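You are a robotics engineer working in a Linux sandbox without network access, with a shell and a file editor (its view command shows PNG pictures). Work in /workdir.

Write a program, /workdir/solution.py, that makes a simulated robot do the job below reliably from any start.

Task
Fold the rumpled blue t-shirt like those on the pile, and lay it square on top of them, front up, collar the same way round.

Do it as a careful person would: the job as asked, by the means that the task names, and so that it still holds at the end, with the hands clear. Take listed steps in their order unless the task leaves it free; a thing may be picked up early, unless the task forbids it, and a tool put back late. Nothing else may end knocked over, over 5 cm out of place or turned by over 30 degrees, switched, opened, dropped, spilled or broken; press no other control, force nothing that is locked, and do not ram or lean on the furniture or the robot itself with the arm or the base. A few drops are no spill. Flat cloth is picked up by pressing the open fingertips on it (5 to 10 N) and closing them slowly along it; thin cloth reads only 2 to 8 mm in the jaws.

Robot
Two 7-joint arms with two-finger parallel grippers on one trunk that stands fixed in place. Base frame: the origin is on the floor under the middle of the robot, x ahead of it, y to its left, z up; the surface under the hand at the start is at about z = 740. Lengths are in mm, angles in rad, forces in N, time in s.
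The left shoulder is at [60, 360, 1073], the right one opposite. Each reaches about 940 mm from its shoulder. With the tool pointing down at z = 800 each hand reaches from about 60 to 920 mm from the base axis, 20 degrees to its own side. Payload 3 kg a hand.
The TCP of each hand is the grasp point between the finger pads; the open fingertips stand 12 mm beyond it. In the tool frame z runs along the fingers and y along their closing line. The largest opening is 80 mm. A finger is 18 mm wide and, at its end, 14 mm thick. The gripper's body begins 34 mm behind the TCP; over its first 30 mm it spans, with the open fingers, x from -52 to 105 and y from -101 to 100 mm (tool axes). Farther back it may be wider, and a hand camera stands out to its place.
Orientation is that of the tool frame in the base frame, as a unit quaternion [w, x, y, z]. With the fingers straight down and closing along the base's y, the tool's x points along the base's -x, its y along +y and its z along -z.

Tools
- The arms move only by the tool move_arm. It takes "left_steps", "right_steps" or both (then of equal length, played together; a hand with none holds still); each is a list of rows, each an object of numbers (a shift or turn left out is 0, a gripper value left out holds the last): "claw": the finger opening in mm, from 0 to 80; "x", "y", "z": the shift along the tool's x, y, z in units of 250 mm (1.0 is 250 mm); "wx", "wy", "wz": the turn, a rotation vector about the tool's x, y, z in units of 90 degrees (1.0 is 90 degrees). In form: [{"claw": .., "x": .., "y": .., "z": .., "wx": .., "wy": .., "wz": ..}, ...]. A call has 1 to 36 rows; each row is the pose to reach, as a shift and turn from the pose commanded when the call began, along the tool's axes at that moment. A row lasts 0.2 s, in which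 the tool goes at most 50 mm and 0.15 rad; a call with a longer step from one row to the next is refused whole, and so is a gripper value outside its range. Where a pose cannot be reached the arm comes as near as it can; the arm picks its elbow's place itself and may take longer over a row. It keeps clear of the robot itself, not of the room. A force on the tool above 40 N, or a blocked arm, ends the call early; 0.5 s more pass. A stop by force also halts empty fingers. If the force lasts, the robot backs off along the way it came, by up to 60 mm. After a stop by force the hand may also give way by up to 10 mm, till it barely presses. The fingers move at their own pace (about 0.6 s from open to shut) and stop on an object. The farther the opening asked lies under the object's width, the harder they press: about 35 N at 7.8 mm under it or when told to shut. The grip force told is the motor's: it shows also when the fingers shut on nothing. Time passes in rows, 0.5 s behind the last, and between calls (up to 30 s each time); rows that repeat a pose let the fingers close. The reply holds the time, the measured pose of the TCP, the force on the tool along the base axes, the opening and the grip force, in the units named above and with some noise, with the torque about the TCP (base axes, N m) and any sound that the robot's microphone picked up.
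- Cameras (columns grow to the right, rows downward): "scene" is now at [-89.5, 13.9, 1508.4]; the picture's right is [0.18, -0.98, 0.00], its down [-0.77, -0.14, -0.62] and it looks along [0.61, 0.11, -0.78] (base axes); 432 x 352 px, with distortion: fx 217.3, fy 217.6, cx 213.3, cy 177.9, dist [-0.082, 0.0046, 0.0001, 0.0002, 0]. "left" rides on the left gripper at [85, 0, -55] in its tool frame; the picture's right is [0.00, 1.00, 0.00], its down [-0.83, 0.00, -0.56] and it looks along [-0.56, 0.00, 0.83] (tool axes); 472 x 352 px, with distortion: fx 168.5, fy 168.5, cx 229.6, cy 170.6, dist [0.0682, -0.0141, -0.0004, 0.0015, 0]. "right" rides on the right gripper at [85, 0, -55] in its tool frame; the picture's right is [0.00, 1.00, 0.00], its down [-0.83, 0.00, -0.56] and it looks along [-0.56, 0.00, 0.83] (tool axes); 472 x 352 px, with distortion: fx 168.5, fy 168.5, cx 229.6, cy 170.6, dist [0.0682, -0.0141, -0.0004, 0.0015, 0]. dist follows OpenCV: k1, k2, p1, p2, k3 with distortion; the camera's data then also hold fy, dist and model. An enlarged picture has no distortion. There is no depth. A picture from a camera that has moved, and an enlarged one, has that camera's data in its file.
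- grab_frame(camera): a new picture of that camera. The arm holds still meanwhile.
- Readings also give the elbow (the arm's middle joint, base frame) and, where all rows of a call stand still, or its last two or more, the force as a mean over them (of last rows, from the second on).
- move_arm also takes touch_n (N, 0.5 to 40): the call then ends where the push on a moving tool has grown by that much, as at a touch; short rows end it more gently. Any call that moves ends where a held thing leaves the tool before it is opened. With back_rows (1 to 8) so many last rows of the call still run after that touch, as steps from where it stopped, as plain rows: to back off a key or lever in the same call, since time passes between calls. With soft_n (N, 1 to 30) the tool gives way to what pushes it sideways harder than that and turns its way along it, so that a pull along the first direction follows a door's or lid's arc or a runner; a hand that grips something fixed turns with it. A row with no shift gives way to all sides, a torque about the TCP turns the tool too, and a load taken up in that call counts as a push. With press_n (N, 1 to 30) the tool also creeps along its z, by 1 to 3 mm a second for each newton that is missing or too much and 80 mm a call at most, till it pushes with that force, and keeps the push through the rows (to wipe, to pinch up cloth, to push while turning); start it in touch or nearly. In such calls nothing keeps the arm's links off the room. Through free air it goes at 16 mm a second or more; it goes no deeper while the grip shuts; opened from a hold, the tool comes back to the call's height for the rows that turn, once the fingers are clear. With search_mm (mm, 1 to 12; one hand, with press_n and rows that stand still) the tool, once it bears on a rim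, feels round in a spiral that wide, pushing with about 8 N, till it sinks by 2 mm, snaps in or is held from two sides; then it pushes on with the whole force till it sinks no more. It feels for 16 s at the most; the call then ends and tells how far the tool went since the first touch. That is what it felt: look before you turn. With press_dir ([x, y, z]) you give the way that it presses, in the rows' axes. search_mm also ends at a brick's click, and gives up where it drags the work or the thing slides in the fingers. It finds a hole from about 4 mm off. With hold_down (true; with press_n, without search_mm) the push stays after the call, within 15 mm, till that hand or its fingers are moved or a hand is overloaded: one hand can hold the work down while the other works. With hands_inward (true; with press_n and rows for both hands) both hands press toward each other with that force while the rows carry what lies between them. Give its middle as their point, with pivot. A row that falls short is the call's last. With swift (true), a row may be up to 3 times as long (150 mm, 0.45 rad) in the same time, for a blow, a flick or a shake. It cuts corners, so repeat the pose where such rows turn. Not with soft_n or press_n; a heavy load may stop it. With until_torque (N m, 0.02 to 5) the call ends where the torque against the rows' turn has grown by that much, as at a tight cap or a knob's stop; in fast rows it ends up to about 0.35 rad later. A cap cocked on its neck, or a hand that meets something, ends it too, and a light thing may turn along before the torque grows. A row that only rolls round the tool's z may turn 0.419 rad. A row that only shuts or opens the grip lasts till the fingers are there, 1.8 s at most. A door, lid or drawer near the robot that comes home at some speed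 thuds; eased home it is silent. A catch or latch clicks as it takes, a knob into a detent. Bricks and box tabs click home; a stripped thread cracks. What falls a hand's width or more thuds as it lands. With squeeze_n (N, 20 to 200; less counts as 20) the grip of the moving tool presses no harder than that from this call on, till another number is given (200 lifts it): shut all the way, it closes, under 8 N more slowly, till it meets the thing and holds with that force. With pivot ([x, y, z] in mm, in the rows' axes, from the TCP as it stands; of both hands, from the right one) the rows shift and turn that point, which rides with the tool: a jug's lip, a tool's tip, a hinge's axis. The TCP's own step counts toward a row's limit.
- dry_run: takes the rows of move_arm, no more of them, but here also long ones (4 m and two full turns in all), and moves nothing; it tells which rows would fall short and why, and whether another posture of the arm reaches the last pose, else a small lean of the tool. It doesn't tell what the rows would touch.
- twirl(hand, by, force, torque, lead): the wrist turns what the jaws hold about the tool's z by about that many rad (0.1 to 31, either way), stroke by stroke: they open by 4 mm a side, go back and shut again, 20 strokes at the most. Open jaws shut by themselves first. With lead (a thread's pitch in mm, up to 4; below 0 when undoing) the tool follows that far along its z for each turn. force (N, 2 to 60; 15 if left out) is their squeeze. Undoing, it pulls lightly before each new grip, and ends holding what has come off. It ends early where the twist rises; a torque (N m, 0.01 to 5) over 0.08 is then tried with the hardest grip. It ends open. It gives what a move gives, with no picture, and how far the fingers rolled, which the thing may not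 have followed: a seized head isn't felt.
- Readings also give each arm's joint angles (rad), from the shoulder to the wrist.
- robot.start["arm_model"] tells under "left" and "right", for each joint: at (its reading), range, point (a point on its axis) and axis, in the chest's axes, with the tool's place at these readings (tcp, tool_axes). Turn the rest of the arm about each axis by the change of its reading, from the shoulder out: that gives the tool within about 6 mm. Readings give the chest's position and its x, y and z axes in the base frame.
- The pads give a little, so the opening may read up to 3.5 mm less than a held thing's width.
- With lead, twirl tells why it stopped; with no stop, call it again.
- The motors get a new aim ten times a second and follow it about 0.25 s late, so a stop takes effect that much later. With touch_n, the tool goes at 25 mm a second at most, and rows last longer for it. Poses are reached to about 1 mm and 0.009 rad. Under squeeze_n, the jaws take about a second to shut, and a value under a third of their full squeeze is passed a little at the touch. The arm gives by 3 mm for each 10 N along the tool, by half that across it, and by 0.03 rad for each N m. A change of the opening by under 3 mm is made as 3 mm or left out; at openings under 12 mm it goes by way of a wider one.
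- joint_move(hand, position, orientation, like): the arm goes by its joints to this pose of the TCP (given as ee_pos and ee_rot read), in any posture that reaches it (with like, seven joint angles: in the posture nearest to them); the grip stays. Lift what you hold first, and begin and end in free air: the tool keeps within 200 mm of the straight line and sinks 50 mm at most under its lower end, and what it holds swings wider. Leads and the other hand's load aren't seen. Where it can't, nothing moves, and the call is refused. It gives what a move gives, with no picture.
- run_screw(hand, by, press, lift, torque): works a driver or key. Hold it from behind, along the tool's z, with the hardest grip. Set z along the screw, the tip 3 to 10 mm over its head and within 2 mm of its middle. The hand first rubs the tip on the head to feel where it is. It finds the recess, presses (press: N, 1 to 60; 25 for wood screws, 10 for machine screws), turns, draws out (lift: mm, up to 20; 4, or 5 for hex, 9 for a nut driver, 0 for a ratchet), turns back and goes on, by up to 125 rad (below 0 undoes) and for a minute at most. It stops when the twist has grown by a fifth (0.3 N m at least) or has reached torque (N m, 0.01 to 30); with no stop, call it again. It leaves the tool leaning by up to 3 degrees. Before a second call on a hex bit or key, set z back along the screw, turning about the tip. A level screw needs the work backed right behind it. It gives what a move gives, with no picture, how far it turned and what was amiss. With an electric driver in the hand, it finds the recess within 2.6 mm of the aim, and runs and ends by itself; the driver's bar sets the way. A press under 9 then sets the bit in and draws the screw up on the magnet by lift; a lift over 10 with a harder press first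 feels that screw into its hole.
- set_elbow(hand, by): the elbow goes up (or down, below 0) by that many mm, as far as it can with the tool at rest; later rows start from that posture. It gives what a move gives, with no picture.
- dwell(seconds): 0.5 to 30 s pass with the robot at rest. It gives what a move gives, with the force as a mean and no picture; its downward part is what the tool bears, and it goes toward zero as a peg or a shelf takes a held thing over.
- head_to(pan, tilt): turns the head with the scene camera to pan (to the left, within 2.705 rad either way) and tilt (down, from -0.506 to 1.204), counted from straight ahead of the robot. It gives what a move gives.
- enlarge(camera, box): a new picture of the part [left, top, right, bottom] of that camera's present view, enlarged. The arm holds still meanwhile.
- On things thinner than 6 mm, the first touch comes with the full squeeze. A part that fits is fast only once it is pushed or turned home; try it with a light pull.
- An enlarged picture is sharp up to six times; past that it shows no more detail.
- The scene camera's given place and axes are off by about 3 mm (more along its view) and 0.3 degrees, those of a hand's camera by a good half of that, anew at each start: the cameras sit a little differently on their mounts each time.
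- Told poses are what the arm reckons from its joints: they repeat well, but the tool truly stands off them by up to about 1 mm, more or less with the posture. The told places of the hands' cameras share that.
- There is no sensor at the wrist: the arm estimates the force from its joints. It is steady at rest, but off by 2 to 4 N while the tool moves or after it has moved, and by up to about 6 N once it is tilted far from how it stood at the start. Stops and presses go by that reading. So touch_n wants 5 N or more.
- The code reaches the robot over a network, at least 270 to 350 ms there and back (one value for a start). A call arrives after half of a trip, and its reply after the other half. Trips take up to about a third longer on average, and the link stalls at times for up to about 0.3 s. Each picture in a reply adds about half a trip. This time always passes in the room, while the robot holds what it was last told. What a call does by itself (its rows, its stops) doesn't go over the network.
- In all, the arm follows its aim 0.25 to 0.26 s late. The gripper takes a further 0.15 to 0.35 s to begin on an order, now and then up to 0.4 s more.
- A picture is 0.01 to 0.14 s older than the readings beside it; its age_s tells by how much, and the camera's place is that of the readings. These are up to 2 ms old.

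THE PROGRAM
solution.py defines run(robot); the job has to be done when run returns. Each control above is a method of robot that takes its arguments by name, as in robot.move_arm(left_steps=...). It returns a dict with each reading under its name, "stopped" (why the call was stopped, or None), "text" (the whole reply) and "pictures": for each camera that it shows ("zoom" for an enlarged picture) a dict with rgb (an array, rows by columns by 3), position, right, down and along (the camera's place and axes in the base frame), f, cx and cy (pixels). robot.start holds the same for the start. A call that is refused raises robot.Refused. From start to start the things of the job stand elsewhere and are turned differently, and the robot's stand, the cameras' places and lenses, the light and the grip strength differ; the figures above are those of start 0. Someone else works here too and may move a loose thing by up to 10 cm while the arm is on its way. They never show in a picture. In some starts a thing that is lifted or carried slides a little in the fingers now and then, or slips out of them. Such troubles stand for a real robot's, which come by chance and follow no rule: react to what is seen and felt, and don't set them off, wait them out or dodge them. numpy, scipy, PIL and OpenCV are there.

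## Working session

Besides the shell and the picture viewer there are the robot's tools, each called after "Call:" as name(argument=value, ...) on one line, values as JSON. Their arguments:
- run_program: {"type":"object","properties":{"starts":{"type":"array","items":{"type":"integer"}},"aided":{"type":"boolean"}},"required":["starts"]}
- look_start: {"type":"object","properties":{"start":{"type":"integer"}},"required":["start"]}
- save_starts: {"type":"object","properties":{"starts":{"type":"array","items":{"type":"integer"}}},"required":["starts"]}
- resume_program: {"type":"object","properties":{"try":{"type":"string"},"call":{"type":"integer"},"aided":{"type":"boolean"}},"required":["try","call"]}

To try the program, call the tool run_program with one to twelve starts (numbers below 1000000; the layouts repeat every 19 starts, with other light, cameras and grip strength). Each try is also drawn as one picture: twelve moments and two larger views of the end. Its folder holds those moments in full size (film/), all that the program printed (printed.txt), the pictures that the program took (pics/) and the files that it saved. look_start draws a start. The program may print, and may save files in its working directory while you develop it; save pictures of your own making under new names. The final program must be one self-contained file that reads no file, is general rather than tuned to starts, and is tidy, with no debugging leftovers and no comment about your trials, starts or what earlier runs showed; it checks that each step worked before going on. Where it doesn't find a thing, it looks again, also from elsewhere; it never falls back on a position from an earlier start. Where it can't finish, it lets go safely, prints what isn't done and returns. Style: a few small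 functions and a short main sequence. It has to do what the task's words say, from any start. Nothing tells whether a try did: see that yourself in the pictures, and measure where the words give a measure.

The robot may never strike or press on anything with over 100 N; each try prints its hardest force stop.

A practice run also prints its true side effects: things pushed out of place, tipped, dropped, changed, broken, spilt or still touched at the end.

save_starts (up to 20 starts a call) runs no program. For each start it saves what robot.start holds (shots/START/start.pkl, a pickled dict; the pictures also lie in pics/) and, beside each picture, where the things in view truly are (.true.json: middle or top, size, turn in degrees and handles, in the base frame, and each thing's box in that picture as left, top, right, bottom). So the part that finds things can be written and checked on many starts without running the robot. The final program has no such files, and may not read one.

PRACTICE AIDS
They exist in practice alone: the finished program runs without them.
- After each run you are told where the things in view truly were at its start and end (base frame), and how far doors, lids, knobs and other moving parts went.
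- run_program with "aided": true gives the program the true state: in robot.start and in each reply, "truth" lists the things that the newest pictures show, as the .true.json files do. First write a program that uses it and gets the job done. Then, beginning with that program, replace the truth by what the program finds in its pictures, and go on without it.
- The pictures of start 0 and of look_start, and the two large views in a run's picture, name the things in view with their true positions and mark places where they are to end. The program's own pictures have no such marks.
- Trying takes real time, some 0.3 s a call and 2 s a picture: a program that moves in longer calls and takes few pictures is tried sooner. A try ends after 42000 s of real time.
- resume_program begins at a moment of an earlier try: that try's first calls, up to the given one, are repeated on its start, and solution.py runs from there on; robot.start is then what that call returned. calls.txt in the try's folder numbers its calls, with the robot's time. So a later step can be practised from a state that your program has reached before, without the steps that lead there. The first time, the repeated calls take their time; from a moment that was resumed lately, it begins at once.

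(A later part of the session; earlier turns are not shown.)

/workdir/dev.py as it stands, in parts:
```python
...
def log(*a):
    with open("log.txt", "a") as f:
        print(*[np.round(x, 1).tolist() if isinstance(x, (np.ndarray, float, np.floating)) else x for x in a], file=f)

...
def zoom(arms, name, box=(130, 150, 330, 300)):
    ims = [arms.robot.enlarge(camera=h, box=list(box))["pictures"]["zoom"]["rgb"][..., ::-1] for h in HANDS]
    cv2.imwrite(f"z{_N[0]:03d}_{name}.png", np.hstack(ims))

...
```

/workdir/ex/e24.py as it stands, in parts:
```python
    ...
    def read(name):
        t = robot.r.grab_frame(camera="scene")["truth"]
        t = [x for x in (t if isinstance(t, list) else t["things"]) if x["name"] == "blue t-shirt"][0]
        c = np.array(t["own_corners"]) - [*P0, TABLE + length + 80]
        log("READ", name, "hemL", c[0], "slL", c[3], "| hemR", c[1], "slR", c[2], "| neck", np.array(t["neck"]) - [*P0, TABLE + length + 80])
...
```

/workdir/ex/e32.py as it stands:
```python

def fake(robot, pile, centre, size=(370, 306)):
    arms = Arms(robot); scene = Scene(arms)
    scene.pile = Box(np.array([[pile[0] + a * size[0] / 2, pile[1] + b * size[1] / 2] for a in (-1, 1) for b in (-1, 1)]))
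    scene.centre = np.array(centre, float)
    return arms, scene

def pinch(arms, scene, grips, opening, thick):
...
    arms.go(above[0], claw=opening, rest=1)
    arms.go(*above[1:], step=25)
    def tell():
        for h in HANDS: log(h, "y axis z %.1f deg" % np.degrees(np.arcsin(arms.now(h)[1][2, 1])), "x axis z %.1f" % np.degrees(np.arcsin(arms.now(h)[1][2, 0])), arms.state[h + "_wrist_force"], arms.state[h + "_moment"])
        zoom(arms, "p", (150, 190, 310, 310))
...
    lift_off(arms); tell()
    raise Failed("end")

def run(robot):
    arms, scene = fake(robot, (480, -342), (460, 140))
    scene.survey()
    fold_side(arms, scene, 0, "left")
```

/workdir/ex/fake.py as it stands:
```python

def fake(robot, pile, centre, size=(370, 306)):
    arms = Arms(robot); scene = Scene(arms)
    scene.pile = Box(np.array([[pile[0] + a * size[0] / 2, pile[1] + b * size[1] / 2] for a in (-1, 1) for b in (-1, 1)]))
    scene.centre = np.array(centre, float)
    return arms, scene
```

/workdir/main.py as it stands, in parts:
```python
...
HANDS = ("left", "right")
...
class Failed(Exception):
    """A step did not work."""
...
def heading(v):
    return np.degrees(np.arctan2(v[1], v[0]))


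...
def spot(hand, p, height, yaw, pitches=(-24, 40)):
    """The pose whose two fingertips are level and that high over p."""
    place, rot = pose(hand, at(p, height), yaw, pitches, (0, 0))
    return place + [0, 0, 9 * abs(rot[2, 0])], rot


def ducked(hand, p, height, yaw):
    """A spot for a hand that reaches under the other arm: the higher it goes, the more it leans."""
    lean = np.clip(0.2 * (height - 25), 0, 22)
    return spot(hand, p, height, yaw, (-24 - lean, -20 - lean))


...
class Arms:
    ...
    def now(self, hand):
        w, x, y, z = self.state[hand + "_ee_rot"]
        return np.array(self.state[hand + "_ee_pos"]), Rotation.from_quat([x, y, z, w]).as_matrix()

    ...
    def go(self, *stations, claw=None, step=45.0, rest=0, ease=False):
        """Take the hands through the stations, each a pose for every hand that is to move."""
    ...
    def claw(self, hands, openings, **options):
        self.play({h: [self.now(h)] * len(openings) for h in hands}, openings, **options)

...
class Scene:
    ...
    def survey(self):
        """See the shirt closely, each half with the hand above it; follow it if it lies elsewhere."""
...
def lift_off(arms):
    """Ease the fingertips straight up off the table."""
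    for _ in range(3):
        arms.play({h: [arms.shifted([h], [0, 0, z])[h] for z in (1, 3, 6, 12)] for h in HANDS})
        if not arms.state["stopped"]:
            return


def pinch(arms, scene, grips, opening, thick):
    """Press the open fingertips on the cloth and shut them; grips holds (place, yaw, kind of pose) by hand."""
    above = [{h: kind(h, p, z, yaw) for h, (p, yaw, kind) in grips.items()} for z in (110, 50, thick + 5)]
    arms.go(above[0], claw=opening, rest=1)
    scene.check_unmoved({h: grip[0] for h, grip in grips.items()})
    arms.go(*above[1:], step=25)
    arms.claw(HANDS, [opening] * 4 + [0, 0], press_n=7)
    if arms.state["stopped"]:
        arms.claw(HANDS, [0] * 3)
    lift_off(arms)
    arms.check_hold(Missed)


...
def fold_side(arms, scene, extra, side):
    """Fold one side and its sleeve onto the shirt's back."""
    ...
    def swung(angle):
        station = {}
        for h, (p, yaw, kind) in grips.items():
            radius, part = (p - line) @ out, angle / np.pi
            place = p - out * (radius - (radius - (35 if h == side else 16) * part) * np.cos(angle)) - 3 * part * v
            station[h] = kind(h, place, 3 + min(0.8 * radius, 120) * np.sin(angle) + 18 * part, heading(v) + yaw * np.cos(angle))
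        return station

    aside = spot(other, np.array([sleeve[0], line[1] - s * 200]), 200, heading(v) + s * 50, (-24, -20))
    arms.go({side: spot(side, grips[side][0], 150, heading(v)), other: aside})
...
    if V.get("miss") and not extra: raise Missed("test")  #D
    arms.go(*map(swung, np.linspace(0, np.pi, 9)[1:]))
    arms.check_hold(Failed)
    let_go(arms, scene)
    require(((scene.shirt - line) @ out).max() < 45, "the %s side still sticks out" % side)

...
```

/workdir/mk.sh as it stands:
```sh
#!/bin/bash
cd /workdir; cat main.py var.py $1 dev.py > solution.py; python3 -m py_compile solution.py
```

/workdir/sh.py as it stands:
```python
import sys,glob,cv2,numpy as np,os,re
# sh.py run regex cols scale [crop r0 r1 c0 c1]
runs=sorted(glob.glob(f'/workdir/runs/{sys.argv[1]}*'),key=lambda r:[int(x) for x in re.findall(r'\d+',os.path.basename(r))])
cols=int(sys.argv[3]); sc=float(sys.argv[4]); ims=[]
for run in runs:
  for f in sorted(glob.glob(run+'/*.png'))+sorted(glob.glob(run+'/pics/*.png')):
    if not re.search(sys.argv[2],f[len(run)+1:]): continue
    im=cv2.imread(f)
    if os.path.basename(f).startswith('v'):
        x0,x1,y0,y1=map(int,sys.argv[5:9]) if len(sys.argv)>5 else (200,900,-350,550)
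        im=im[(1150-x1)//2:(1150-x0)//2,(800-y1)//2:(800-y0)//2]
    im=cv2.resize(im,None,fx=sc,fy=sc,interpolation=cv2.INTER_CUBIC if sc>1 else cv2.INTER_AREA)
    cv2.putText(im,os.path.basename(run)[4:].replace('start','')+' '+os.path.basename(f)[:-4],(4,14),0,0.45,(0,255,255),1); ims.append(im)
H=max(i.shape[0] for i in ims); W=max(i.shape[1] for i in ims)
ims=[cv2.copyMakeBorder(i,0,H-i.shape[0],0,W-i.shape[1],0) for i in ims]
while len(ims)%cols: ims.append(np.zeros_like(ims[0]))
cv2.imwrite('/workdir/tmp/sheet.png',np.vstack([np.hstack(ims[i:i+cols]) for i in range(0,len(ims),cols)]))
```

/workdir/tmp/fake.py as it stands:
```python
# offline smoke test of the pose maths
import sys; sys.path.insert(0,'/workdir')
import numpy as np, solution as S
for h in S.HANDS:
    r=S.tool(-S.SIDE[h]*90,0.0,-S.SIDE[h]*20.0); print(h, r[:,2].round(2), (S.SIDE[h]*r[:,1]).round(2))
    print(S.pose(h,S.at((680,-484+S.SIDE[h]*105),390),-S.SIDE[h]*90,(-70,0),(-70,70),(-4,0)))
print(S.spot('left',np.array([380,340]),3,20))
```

```bash
cd /workdir; R=$(ls -d runs/*/ | tail -1); grep -v truth ${R}log.txt | cut -c1-220 | head -50; python3 sh.py $(basename $R | cut -c1-3) '^z' 2 0.7
```

```text
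#1 move_arm t=43.0/252 l[528,340,1125] F-0.6 o34.9 q[-0.0,-0.1,0.1,2.0,0.0,1.5,0.0] r[528,-59,1124] F1.7 o34.9 q[0.4,0.1,0.1,1.7,0.1,1.5,0.5]
left length 375.6 v -0.6 neck [292.3, 154.1] ends [237.5, -252.5] out [297.2, 332.8]
cuff 28.2
#4 move_arm t=47.6/255 l[646,378,902] F1.4 o34.9 q[-0.1,0.3,0.0,2.1,-0.0,0.7,-0.0] r[412,89,926] F1.5 o34.9 q[1.6,0.4,-0.8,2.5,-0.6,-0.4,0.7]
#5 move_arm t=50.4/256 l[646,377,862] F-0.4 o41.9 q[-0.1,0.4,0.0,2.1,-0.0,0.6,-0.0] r[415,414,866] F0.6 o41.9 q[1.2,1.0,-0.1,1.2,-0.4,0.3,0.7]
#6 move_arm t=52.4/262 l[647,378,763] F1.7 o41.9 q[-0.1,0.6,0.0,2.0,-0.0,0.5,-0.0] r[415,416,766] F2.9 o41.9 q[1.1,1.3,0.1,0.8,-0.3,0.6,0.5]
left y axis z -0.5 deg x axis z -0.1 [1.1, 0.2, 1.7] [-0.03, 0.1, 0.03]
right y axis z 0.3 deg x axis z -24.2 [-3.1, 0.3, 2.9] [-0.28, -0.27, -0.15]
#9 move_arm t=55.2/291 l[647,377,760] F4.4 o42.1 q[-0.1,0.6,0.0,2.0,-0.0,0.4,-0.0] r[416,417,761] F2.3 o41.9 q[1.1,1.4,0.1,0.8,-0.3,0.6,0.5]
left y axis z -0.6 deg x axis z -0.2 [0.3, -1.2, 4.4] [-0.09, 0.01, 0.05]
right y axis z 0.2 deg x axis z -24.0 [-1.4, 0.4, 2.3] [-0.18, -0.1, -0.09]
#12 move_arm t=57.9/319 l[646,377,757] F2.4 o28.2 q[-0.1,0.7,0.0,2.0,-0.0,0.4,-0.0] r[416,418,760] F3.1 o27.9 q[1.1,1.4,0.1,0.8,-0.3,0.6,0.5]
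left y axis z -0.2 deg x axis z -0.1 [1.4, -0.6, 2.4] [0.05, 0.11, 0.09]
right y axis z 0.3 deg x axis z -24.1 [-1.2, 1.2, 3.1] [-0.37, 0.11, -0.15]
#15 move_arm t=61.5/360 l[647,377,756] F9.0 o12.4 q[-0.1,0.7,0.0,2.0,-0.0,0.4,-0.0] r[418,420,758] F5.7 o13.2 q[1.1,1.4,0.1,0.7,-0.3,0.6,0.5]
left y axis z -0.5 deg x axis z -0.2 [-2.2, -1.8, 9.0] [0.07, 0.04, 0.02]
right y axis z 0.1 deg x axis z -24.0 [-2.8, -1.5, 5.7] [-0.2, -0.29, -0.25]
#18 move_arm t=64.1/391 l[647,376,757] F7.1 o2.5 q[-0.1,0.7,0.0,2.0,-0.0,0.4,-0.0] r[418,420,758] F7.0 o0.0 q[1.1,1.4,0.1,0.7,-0.3,0.6,0.5]
left y axis z -0.2 deg x axis z -0.2 [-0.6, -1.8, 7.1] [0.01, 0.0, 0.02]
right y axis z 0.1 deg x axis z -24.1 [-2.4, -2.4, 7.0] [-0.26, -0.22, -0.21]
#21 move_arm t=66.8/420 l[646,377,767] F-1.3 o2.5 q[-0.1,0.6,0.0,2.1,-0.0,0.5,-0.0] r[418,420,767] F2.4 o0.0 q[1.1,1.4,0.1,0.8,-0.3,0.6,0.5]
left y axis z -0.1 deg x axis z -0.1 [1.7, -0.4, -1.3] [0.12, 0.3, 0.12]
right y axis z 0.2 deg x axis z -24.1 [-1.7, 1.3, 2.4] [-0.23, -0.11, -0.34]
Traceback (most recent call last):
  File "solution.py", line 662, in run
    _run(Spy(robot))
    ~~~~^^^^^^^^^^^^
  File "solution.py", line 595, in run
    fold_side(arms, scene, 0, "left")
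    ~~~~~~~~~^^^^^^^^^^^^^^^^^^^^^^^^
  File "solution.py", line 453, in fold_side
    pinch(arms, scene, {h: (p, heading(v) + yaw, kind) for h, (p, yaw, kind) in grips.items()}, 42, 6)
    ~~~~~^^^^^^^^^^^^^^^^^^^^^^^^^^^^^^^^^^^^^^^^^^^^^^^^^^^^^^^^^^^^^^^^^^^^^^^^^^^^^^^^^^^^^^^^^^^^^
  File "solution.py", line 590, in pinch
    raise Failed("end")
<run_path>.Failed: end
```

View /workdir/tmp/sheet.png

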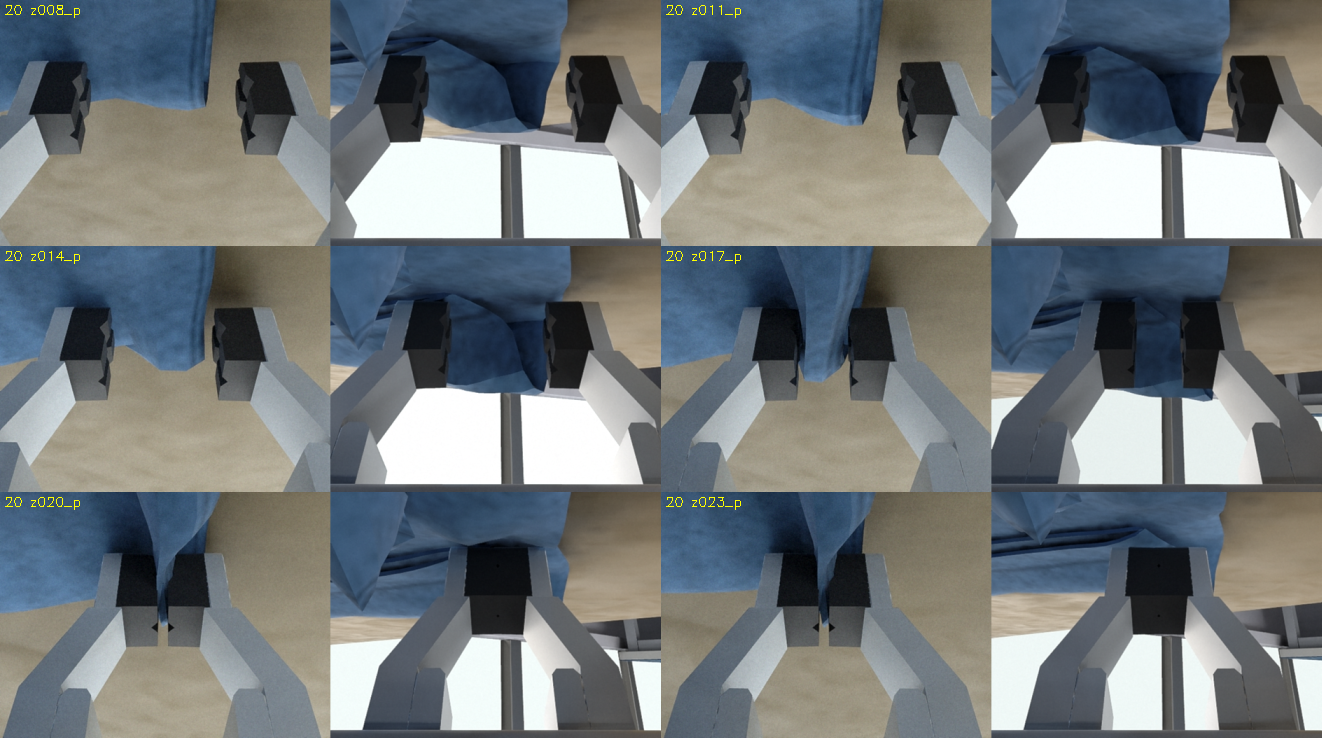

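```bash
cd /workdir && python3 - <<'EOF'
s=open('main.py').read()
def rep(a,b):
    global s
    assert s.count(a)==1,a
    s=s.replace(a,b)
rep('''aside = ducked(other, np.array([sleeve[0], line[1] - s * 200]), 170, heading(v) + s * 50)''','''aside = spot(other, np.array([sleeve[0], line[1] - s * 200]), 200, heading(v) + s * 50, (-24, -20))''')
open('main.py','w').write(s)
EOF
cat ex/fake.py > ex/e32.py; cat >> ex/e32.py <<'EOF'

def pinch(arms, scene, grips, opening, thick):
    above = [{h: kind(h, p, z, yaw) for h, (p, yaw, kind) in grips.items()} for z in (110, 50, thick + 3)]
    arms.go(above[0], claw=opening, rest=1)
    arms.go(*above[1:], step=25)
    def tell():
        for h in HANDS: log(h, "y axis z %.1f deg" % np.degrees(np.arcsin(arms.now(h)[1][2, 1])), "x axis z %.1f" % np.degrees(np.arcsin(arms.now(h)[1][2, 0])), arms.state[h + "_wrist_force"], arms.state[h + "_moment"])
        zoom(arms, "p", (150, 190, 310, 310))
    arms.claw(HANDS, [opening] * 9 + [0, 0], press_n=9); tell()
    lift_off(arms); tell()
    raise Failed("end")

def run(robot):
    arms, scene = fake(robot, (480, -342), (460, 140))
    scene.survey()
    fold_side(arms, scene, 0, "left")
EOF
./mk.sh ex/e32.py
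```

```text
(no output)
```

Call:
resume_program(try="031_start20", call=20, aided=true)

```text
start 20: the program ran to its end; ended at 65 s after 12 calls; force stops 0; side effects: ln tee is still touched; picture: runs/036_start20/film.png
truly, at the start (base frame, mm): blue t-shirt middle [539.0, 136.0, 751.0], its own corners (two of the hem, then the upper outer ends) [[289.0, 362.0, 742.0], [300.0, -79.0, 741.0], [681.0, -120.0, 762.0], [679.0, 371.0, 741.0]], the middle of its top edge [697.0, 125.0, 742.0], 55% lying open; folded blue t-shirt middle [474.0, -334.0, 769.0], turned -89.0 degrees; folded blue t-shirt middle [491.0, -329.0, 749.0], turned -91.0 degrees
truly, at the end (base frame, mm): blue t-shirt middle [500.0, 152.0, 745.0], its own corners (two of the hem, then the upper outer ends) [[415.0, 395.0, 748.0], [402.0, -92.0, 747.0], [423.0, -177.0, 747.0], [424.0, 427.0, 769.0]], the middle of its top edge [308.0, 158.0, 742.0], 54% lying open
EXC Failed('end')
```

```bash
cd /workdir; R=$(ls -d runs/*/ | tail -1); grep -v truth ${R}log.txt | cut -c1-220 | grep -v "^ " | head -50
```

```text
#1 move_arm t=43.0/1 l[528,340,1125] F-0.6 o34.9 q[-0.0,-0.1,0.1,2.0,0.0,1.5,0.0] r[528,-59,1124] F1.7 o34.9 q[0.4,0.1,0.1,1.7,0.1,1.5,0.5]
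left length 375.6 v -0.6 neck [292.4, 154.5] ends [237.1, -252.9] out [296.9, 333.1]
cuff 26.4
#4 move_arm t=47.0/4 l[646,378,902] F0.4 o34.9 q[-0.1,0.3,0.0,2.1,-0.0,0.7,-0.0] r[415,93,955] F3.5 o34.9 q[0.6,0.1,0.3,2.4,-0.2,0.3,0.2]
#5 move_arm t=50.5/5 l[646,377,862] F-1.2 o41.9 q[-0.1,0.4,0.0,2.1,-0.0,0.6,-0.0] r[416,417,868] F-0.7 o41.9 q[1.2,1.0,-0.1,1.2,-0.4,0.3,0.7]
#6 move_arm t=52.5/11 l[647,378,762] F1.9 o41.9 q[-0.1,0.6,0.0,2.0,-0.0,0.4,-0.0] r[416,418,764] F2.2 o41.9 q[1.1,1.4,0.1,0.8,-0.3,0.6,0.5]
#7 move_arm t=60.4/93 l[647,377,757] F10.6 o3.0 q[-0.1,0.7,0.0,2.0,-0.0,0.4,-0.0] r[421,422,758] F7.8 o5.8 q[1.1,1.5,0.1,0.6,-0.3,0.7,0.5]
left y axis z -0.3 deg x axis z -0.3 [-1.6, -1.3, 10.6] [0.02, 0.09, -0.08]
right y axis z 0.2 deg x axis z -24.5 [-1.7, 1.5, 7.8] [-0.35, -0.46, -0.24]
#10 move_arm t=63.5/128 l[646,378,766] F-0.7 o2.5 q[-0.1,0.6,0.0,2.0,-0.0,0.5,-0.0] r[419,421,763] F0.7 o5.2 q[1.1,1.4,0.1,0.7,-0.3,0.7,0.5]
left y axis z -0.2 deg x axis z -0.2 [-0.6, -0.2, -0.7] [0.04, 0.06, -0.13]
right y axis z 0.2 deg x axis z -24.1 [-2.3, 1.3, 0.7] [-0.39, -0.31, -0.23]
Traceback (most recent call last):
<run_path>.Failed: end
```

```bash
cd /workdir && python3 - <<'EOF'
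s=open('main.py').read()
def rep(a,b):
    global s
    assert s.count(a)==1,a
    s=s.replace(a,b)
rep('for z in (110, 50, thick + 5)]','for z in (110, 50, thick + 3)]')
rep('[opening] * 4 + [0, 0], press_n=7)','[opening] * 9 + [0, 0], press_n=8.5)')
open('main.py','w').write(s)
EOF
python3 sh.py 031 'hover' 4 0.75; for s in 9 24 22 17; do grep -v truth runs/031_start$s/log.txt | grep -A8 "^length" | tail -9 | cut -c1-150; done
```

```text
length 315.1 skew 1.5 far [188.0, 1.3]
#75 move_arm t=179.2/2245 l[649,-269,1134] F-0.9 o7.3 q[0.8,0.8,0.0,0.9,-0.1,0.8,-0.7] r[656,-495,1139] F-0.6 o6.6 q[0.2,0.0,-0.5,2.0,0.3,0.9,-2.0]
#78 move_arm t=185.4/2376 l[333,-272,813] F1.5 o7.3 q[1.0,0.7,0.2,1.8,-0.0,0.3,-0.4] r[338,-498,812] F3.2 o7.0 q[0.1,0.0,-0.5,2.9,0.6,0.4,-2.7]
#79 move_arm t=191.5/2467 l[332,-272,813] F1.3 o24.1 q[1.0,0.7,0.2,1.8,-0.0,0.3,-0.4] r[337,-498,812] F2.4 o24.1 q[0.1,0.0,-0.6,2.9,0.6,0.4,-2.7]
#80 move_arm t=193.3/2492 l[282,-271,811] F-0.6 o24.5 q[1.0,0.7,0.2,1.9,-0.0,0.3,-0.4] r[286,-502,811] F0.6 o24.1 q[-0.0,0.0,-0.7,2.9,0.6,0.7,-2.9]
#81 move_arm t=195.2/2508 l[281,-271,865] F0.6 o24.1 q[1.0,0.6,0.2,2.0,-0.0,0.4,-0.3] r[287,-501,863] F-0.4 o24.1 q[-0.1,-0.2,-0.7,2.9,0.3,0.8,-2.6]
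#82 move_arm t=196.7/2509 l[281,-271,865] F0.5 o0.0 q[1.0,0.6,0.2,2.0,-0.0,0.4,-0.3] r[288,-501,863] F-0.4 o0.0 q[-0.1,-0.2,-0.7,2.9,0.3,0.8,-2.6]
#83 move_arm t=199.7/2511 l[462,-267,1091] F-0.2 o49.7 q[0.8,0.5,0.2,1.4,0.0,1.0,-0.6] r[466,-496,1092] F0.0 o50.4 q[-0.1,-0.4,-0.3,2.4,0.1,1.2,-2.0]
#84 move_arm t=203.9/2513 l[518,249,1124] F0.6 o49.7 q[0.3,-0.1,-0.1,2.0,0.0,1.5,0.2] r[536,-384,1124] F1.3 o50.4 q[-0.1,-0.1,0.1,2.0,-0.0,1.5,-0.1]
length 326.4 skew -7.2 far [188.0, 1.3]
#61 move_arm t=126.4/1457 l[648,-315,1144] F-0.8 o6.5 q[0.7,0.9,0.2,0.9,-0.4,0.6,-0.5] r[653,-546,1149] F0.3 o6.8 q[0.2,0.0,-0.6,1.9,0.4,1.0,-2.1]
#64 move_arm t=132.7/1595 l[331,-318,814] F1.4 o6.5 q[0.9,0.8,0.3,1.6,-0.3,0.4,-0.2] r[334,-548,814] F2.2 o6.8 q[0.0,0.1,-0.6,2.8,0.5,0.4,-2.6]
#65 move_arm t=134.4/1641 l[330,-317,812] F0.1 o23.4 q[0.9,0.8,0.3,1.6,-0.3,0.4,-0.2] r[333,-547,814] F0.5 o23.8 q[0.0,0.1,-0.6,2.8,0.5,0.4,-2.6]
#66 move_arm t=136.3/1681 l[281,-320,812] F-0.5 o23.8 q[0.9,0.8,0.3,1.7,-0.3,0.4,-0.1] r[285,-551,812] F-0.1 o23.8 q[-0.1,0.0,-0.7,2.9,0.5,0.5,-2.8]
#67 move_arm t=138.4/1704 l[281,-321,866] F-1.0 o23.4 q[0.9,0.7,0.4,1.7,-0.3,0.5,-0.2] r[285,-552,865] F-0.3 o23.8 q[-0.2,-0.2,-0.7,2.9,0.1,0.7,-2.5]
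#68 move_arm t=139.8/1705 l[281,-321,865] F-1.0 o0.0 q[0.9,0.7,0.4,1.7,-0.3,0.5,-0.2] r[285,-552,865] F-0.2 o0.0 q[-0.2,-0.2,-0.7,2.9,0.1,0.7,-2.5]
#69 move_arm t=142.3/1706 l[460,-317,1092] F-1.2 o49.7 q[0.7,0.7,0.4,1.1,-0.2,1.1,-0.5] r[464,-546,1093] F0.8 o49.7 q[-0.1,-0.3,-0.4,2.3,0.0,1.2,-2.0]
#70 move_arm t=145.8/1708 l[518,250,1126] F-0.9 o49.7 q[0.1,-0.1,0.1,2.0,0.1,1.5,0.2] r[534,-435,1125] F0.2 o49.7 q[-0.1,-0.1,-0.0,2.0,-0.0,1.5,-0.1]
length 324.4 skew -3.6 far [188.0, 2.1]
#77 move_arm t=181.2/2185 l[647,-363,1140] F-2.8 o7.3 q[0.9,1.1,-0.1,0.8,-0.2,0.0,-0.5] r[651,-595,1146] F0.1 o7.1 q[1.5,-0.3,-1.8,1.8,-0.1,1.0,-1.9]
#80 move_arm t=187.8/2330 l[333,-372,812] F-0.7 o7.5 q[1.1,1.0,0.1,1.4,0.0,0.6,-0.4] r[337,-598,813] F2.1 o7.5 q[1.2,-0.3,-2.1,2.7,-0.3,0.4,-2.2]
#81 move_arm t=193.9/2430 l[333,-372,812] F-1.2 o24.5 q[1.1,1.0,0.1,1.4,0.0,0.6,-0.4] r[336,-598,813] F-0.1 o24.5 q[1.2,-0.3,-2.1,2.7,-0.3,0.4,-2.2]
#82 move_arm t=195.8/2457 l[282,-371,812] F-1.5 o24.5 q[1.2,0.9,0.1,1.5,-0.0,0.5,-0.3] r[287,-600,812] F0.2 o24.5 q[1.0,-0.2,-2.0,2.8,-0.3,0.4,-2.3]
#83 move_arm t=197.3/2473 l[282,-373,865] F-1.8 o24.5 q[1.2,0.8,0.1,1.5,-0.0,0.6,-0.3] r[287,-600,865] F-0.5 o24.5 q[0.2,-0.3,-1.2,2.9,-0.3,0.6,-2.2]
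#84 move_arm t=198.7/2474 l[281,-373,866] F-1.8 o0.0 q[1.2,0.8,0.1,1.5,-0.0,0.6,-0.3] r[288,-600,866] F0.4 o0.0 q[0.2,-0.3,-1.2,2.9,-0.3,0.6,-2.2]
#85 move_arm t=201.8/2476 l[459,-368,1090] F-1.6 o49.8 q[1.0,0.8,0.2,1.0,0.0,1.0,-0.5] r[465,-597,1093] F-0.3 o50.0 q[0.4,-0.3,-0.9,2.2,-0.1,1.2,-2.0]
#86 move_arm t=206.3/2478 l[517,251,1127] F-1.0 o49.8 q[0.4,-0.1,-0.2,2.0,0.0,1.5,0.2] r[537,-484,1125] F0.6 o50.0 q[0.3,-0.0,-0.5,1.9,-0.1,1.5,-0.2]
length 331.5 skew 2.9 far [179.0, 1.3]
#61 move_arm t=142.9/1785 l[641,-365,1146] F-1.8 o6.3 q[0.9,1.0,0.0,0.8,-0.4,0.1,-0.3] r[651,-594,1155] F-1.9 o7.4 q[0.3,0.1,-0.8,1.8,0.5,1.1,-2.3]
#64 move_arm t=149.5/1912 l[335,-374,814] F1.2 o6.3 q[1.0,1.0,0.2,1.4,-0.2,0.6,-0.3] r[339,-598,813] F0.0 o7.8 q[0.1,0.2,-0.8,2.7,0.6,0.5,-2.8]
#65 move_arm t=155.8/2059 l[335,-374,812] F-1.4 o24.1 q[1.0,1.0,0.2,1.4,-0.2,0.6,-0.3] r[340,-598,812] F0.7 o23.8 q[0.1,0.2,-0.8,2.7,0.6,0.5,-2.8]
#66 move_arm t=157.7/2103 l[284,-373,812] F-1.2 o24.1 q[1.1,0.9,0.2,1.5,-0.2,0.5,-0.2] r[287,-599,812] F-0.9 o23.8 q[0.1,0.1,-0.8,2.8,0.5,0.4,-2.8]
#67 move_arm t=159.1/2129 l[285,-372,865] F-0.4 o24.1 q[1.0,0.8,0.3,1.5,-0.2,0.6,-0.2] r[288,-598,866] F-1.9 o23.8 q[-0.0,-0.2,-0.9,2.9,-0.1,0.6,-2.4]
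#68 move_arm t=160.7/2130 l[285,-373,865] F-1.0 o0.0 q[1.1,0.8,0.3,1.5,-0.2,0.6,-0.2] r[288,-598,866] F0.0 o0.0 q[-0.0,-0.2,-0.9,2.9,-0.1,0.6,-2.4]
#69 move_arm t=163.7/2132 l[463,-368,1091] F0.8 o50.2 q[0.9,0.8,0.3,1.0,-0.1,1.0,-0.5] r[468,-597,1092] F-1.1 o50.2 q[0.1,-0.2,-0.7,2.2,0.0,1.2,-2.1]
#70 move_arm t=168.3/2134 l[516,248,1124] F2.1 o50.2 q[0.3,-0.1,-0.1,2.0,0.0,1.5,0.2] r[538,-485,1125] F0.4 o50.2 q[0.1,-0.0,-0.3,1.9,-0.1,1.5,-0.2]
```

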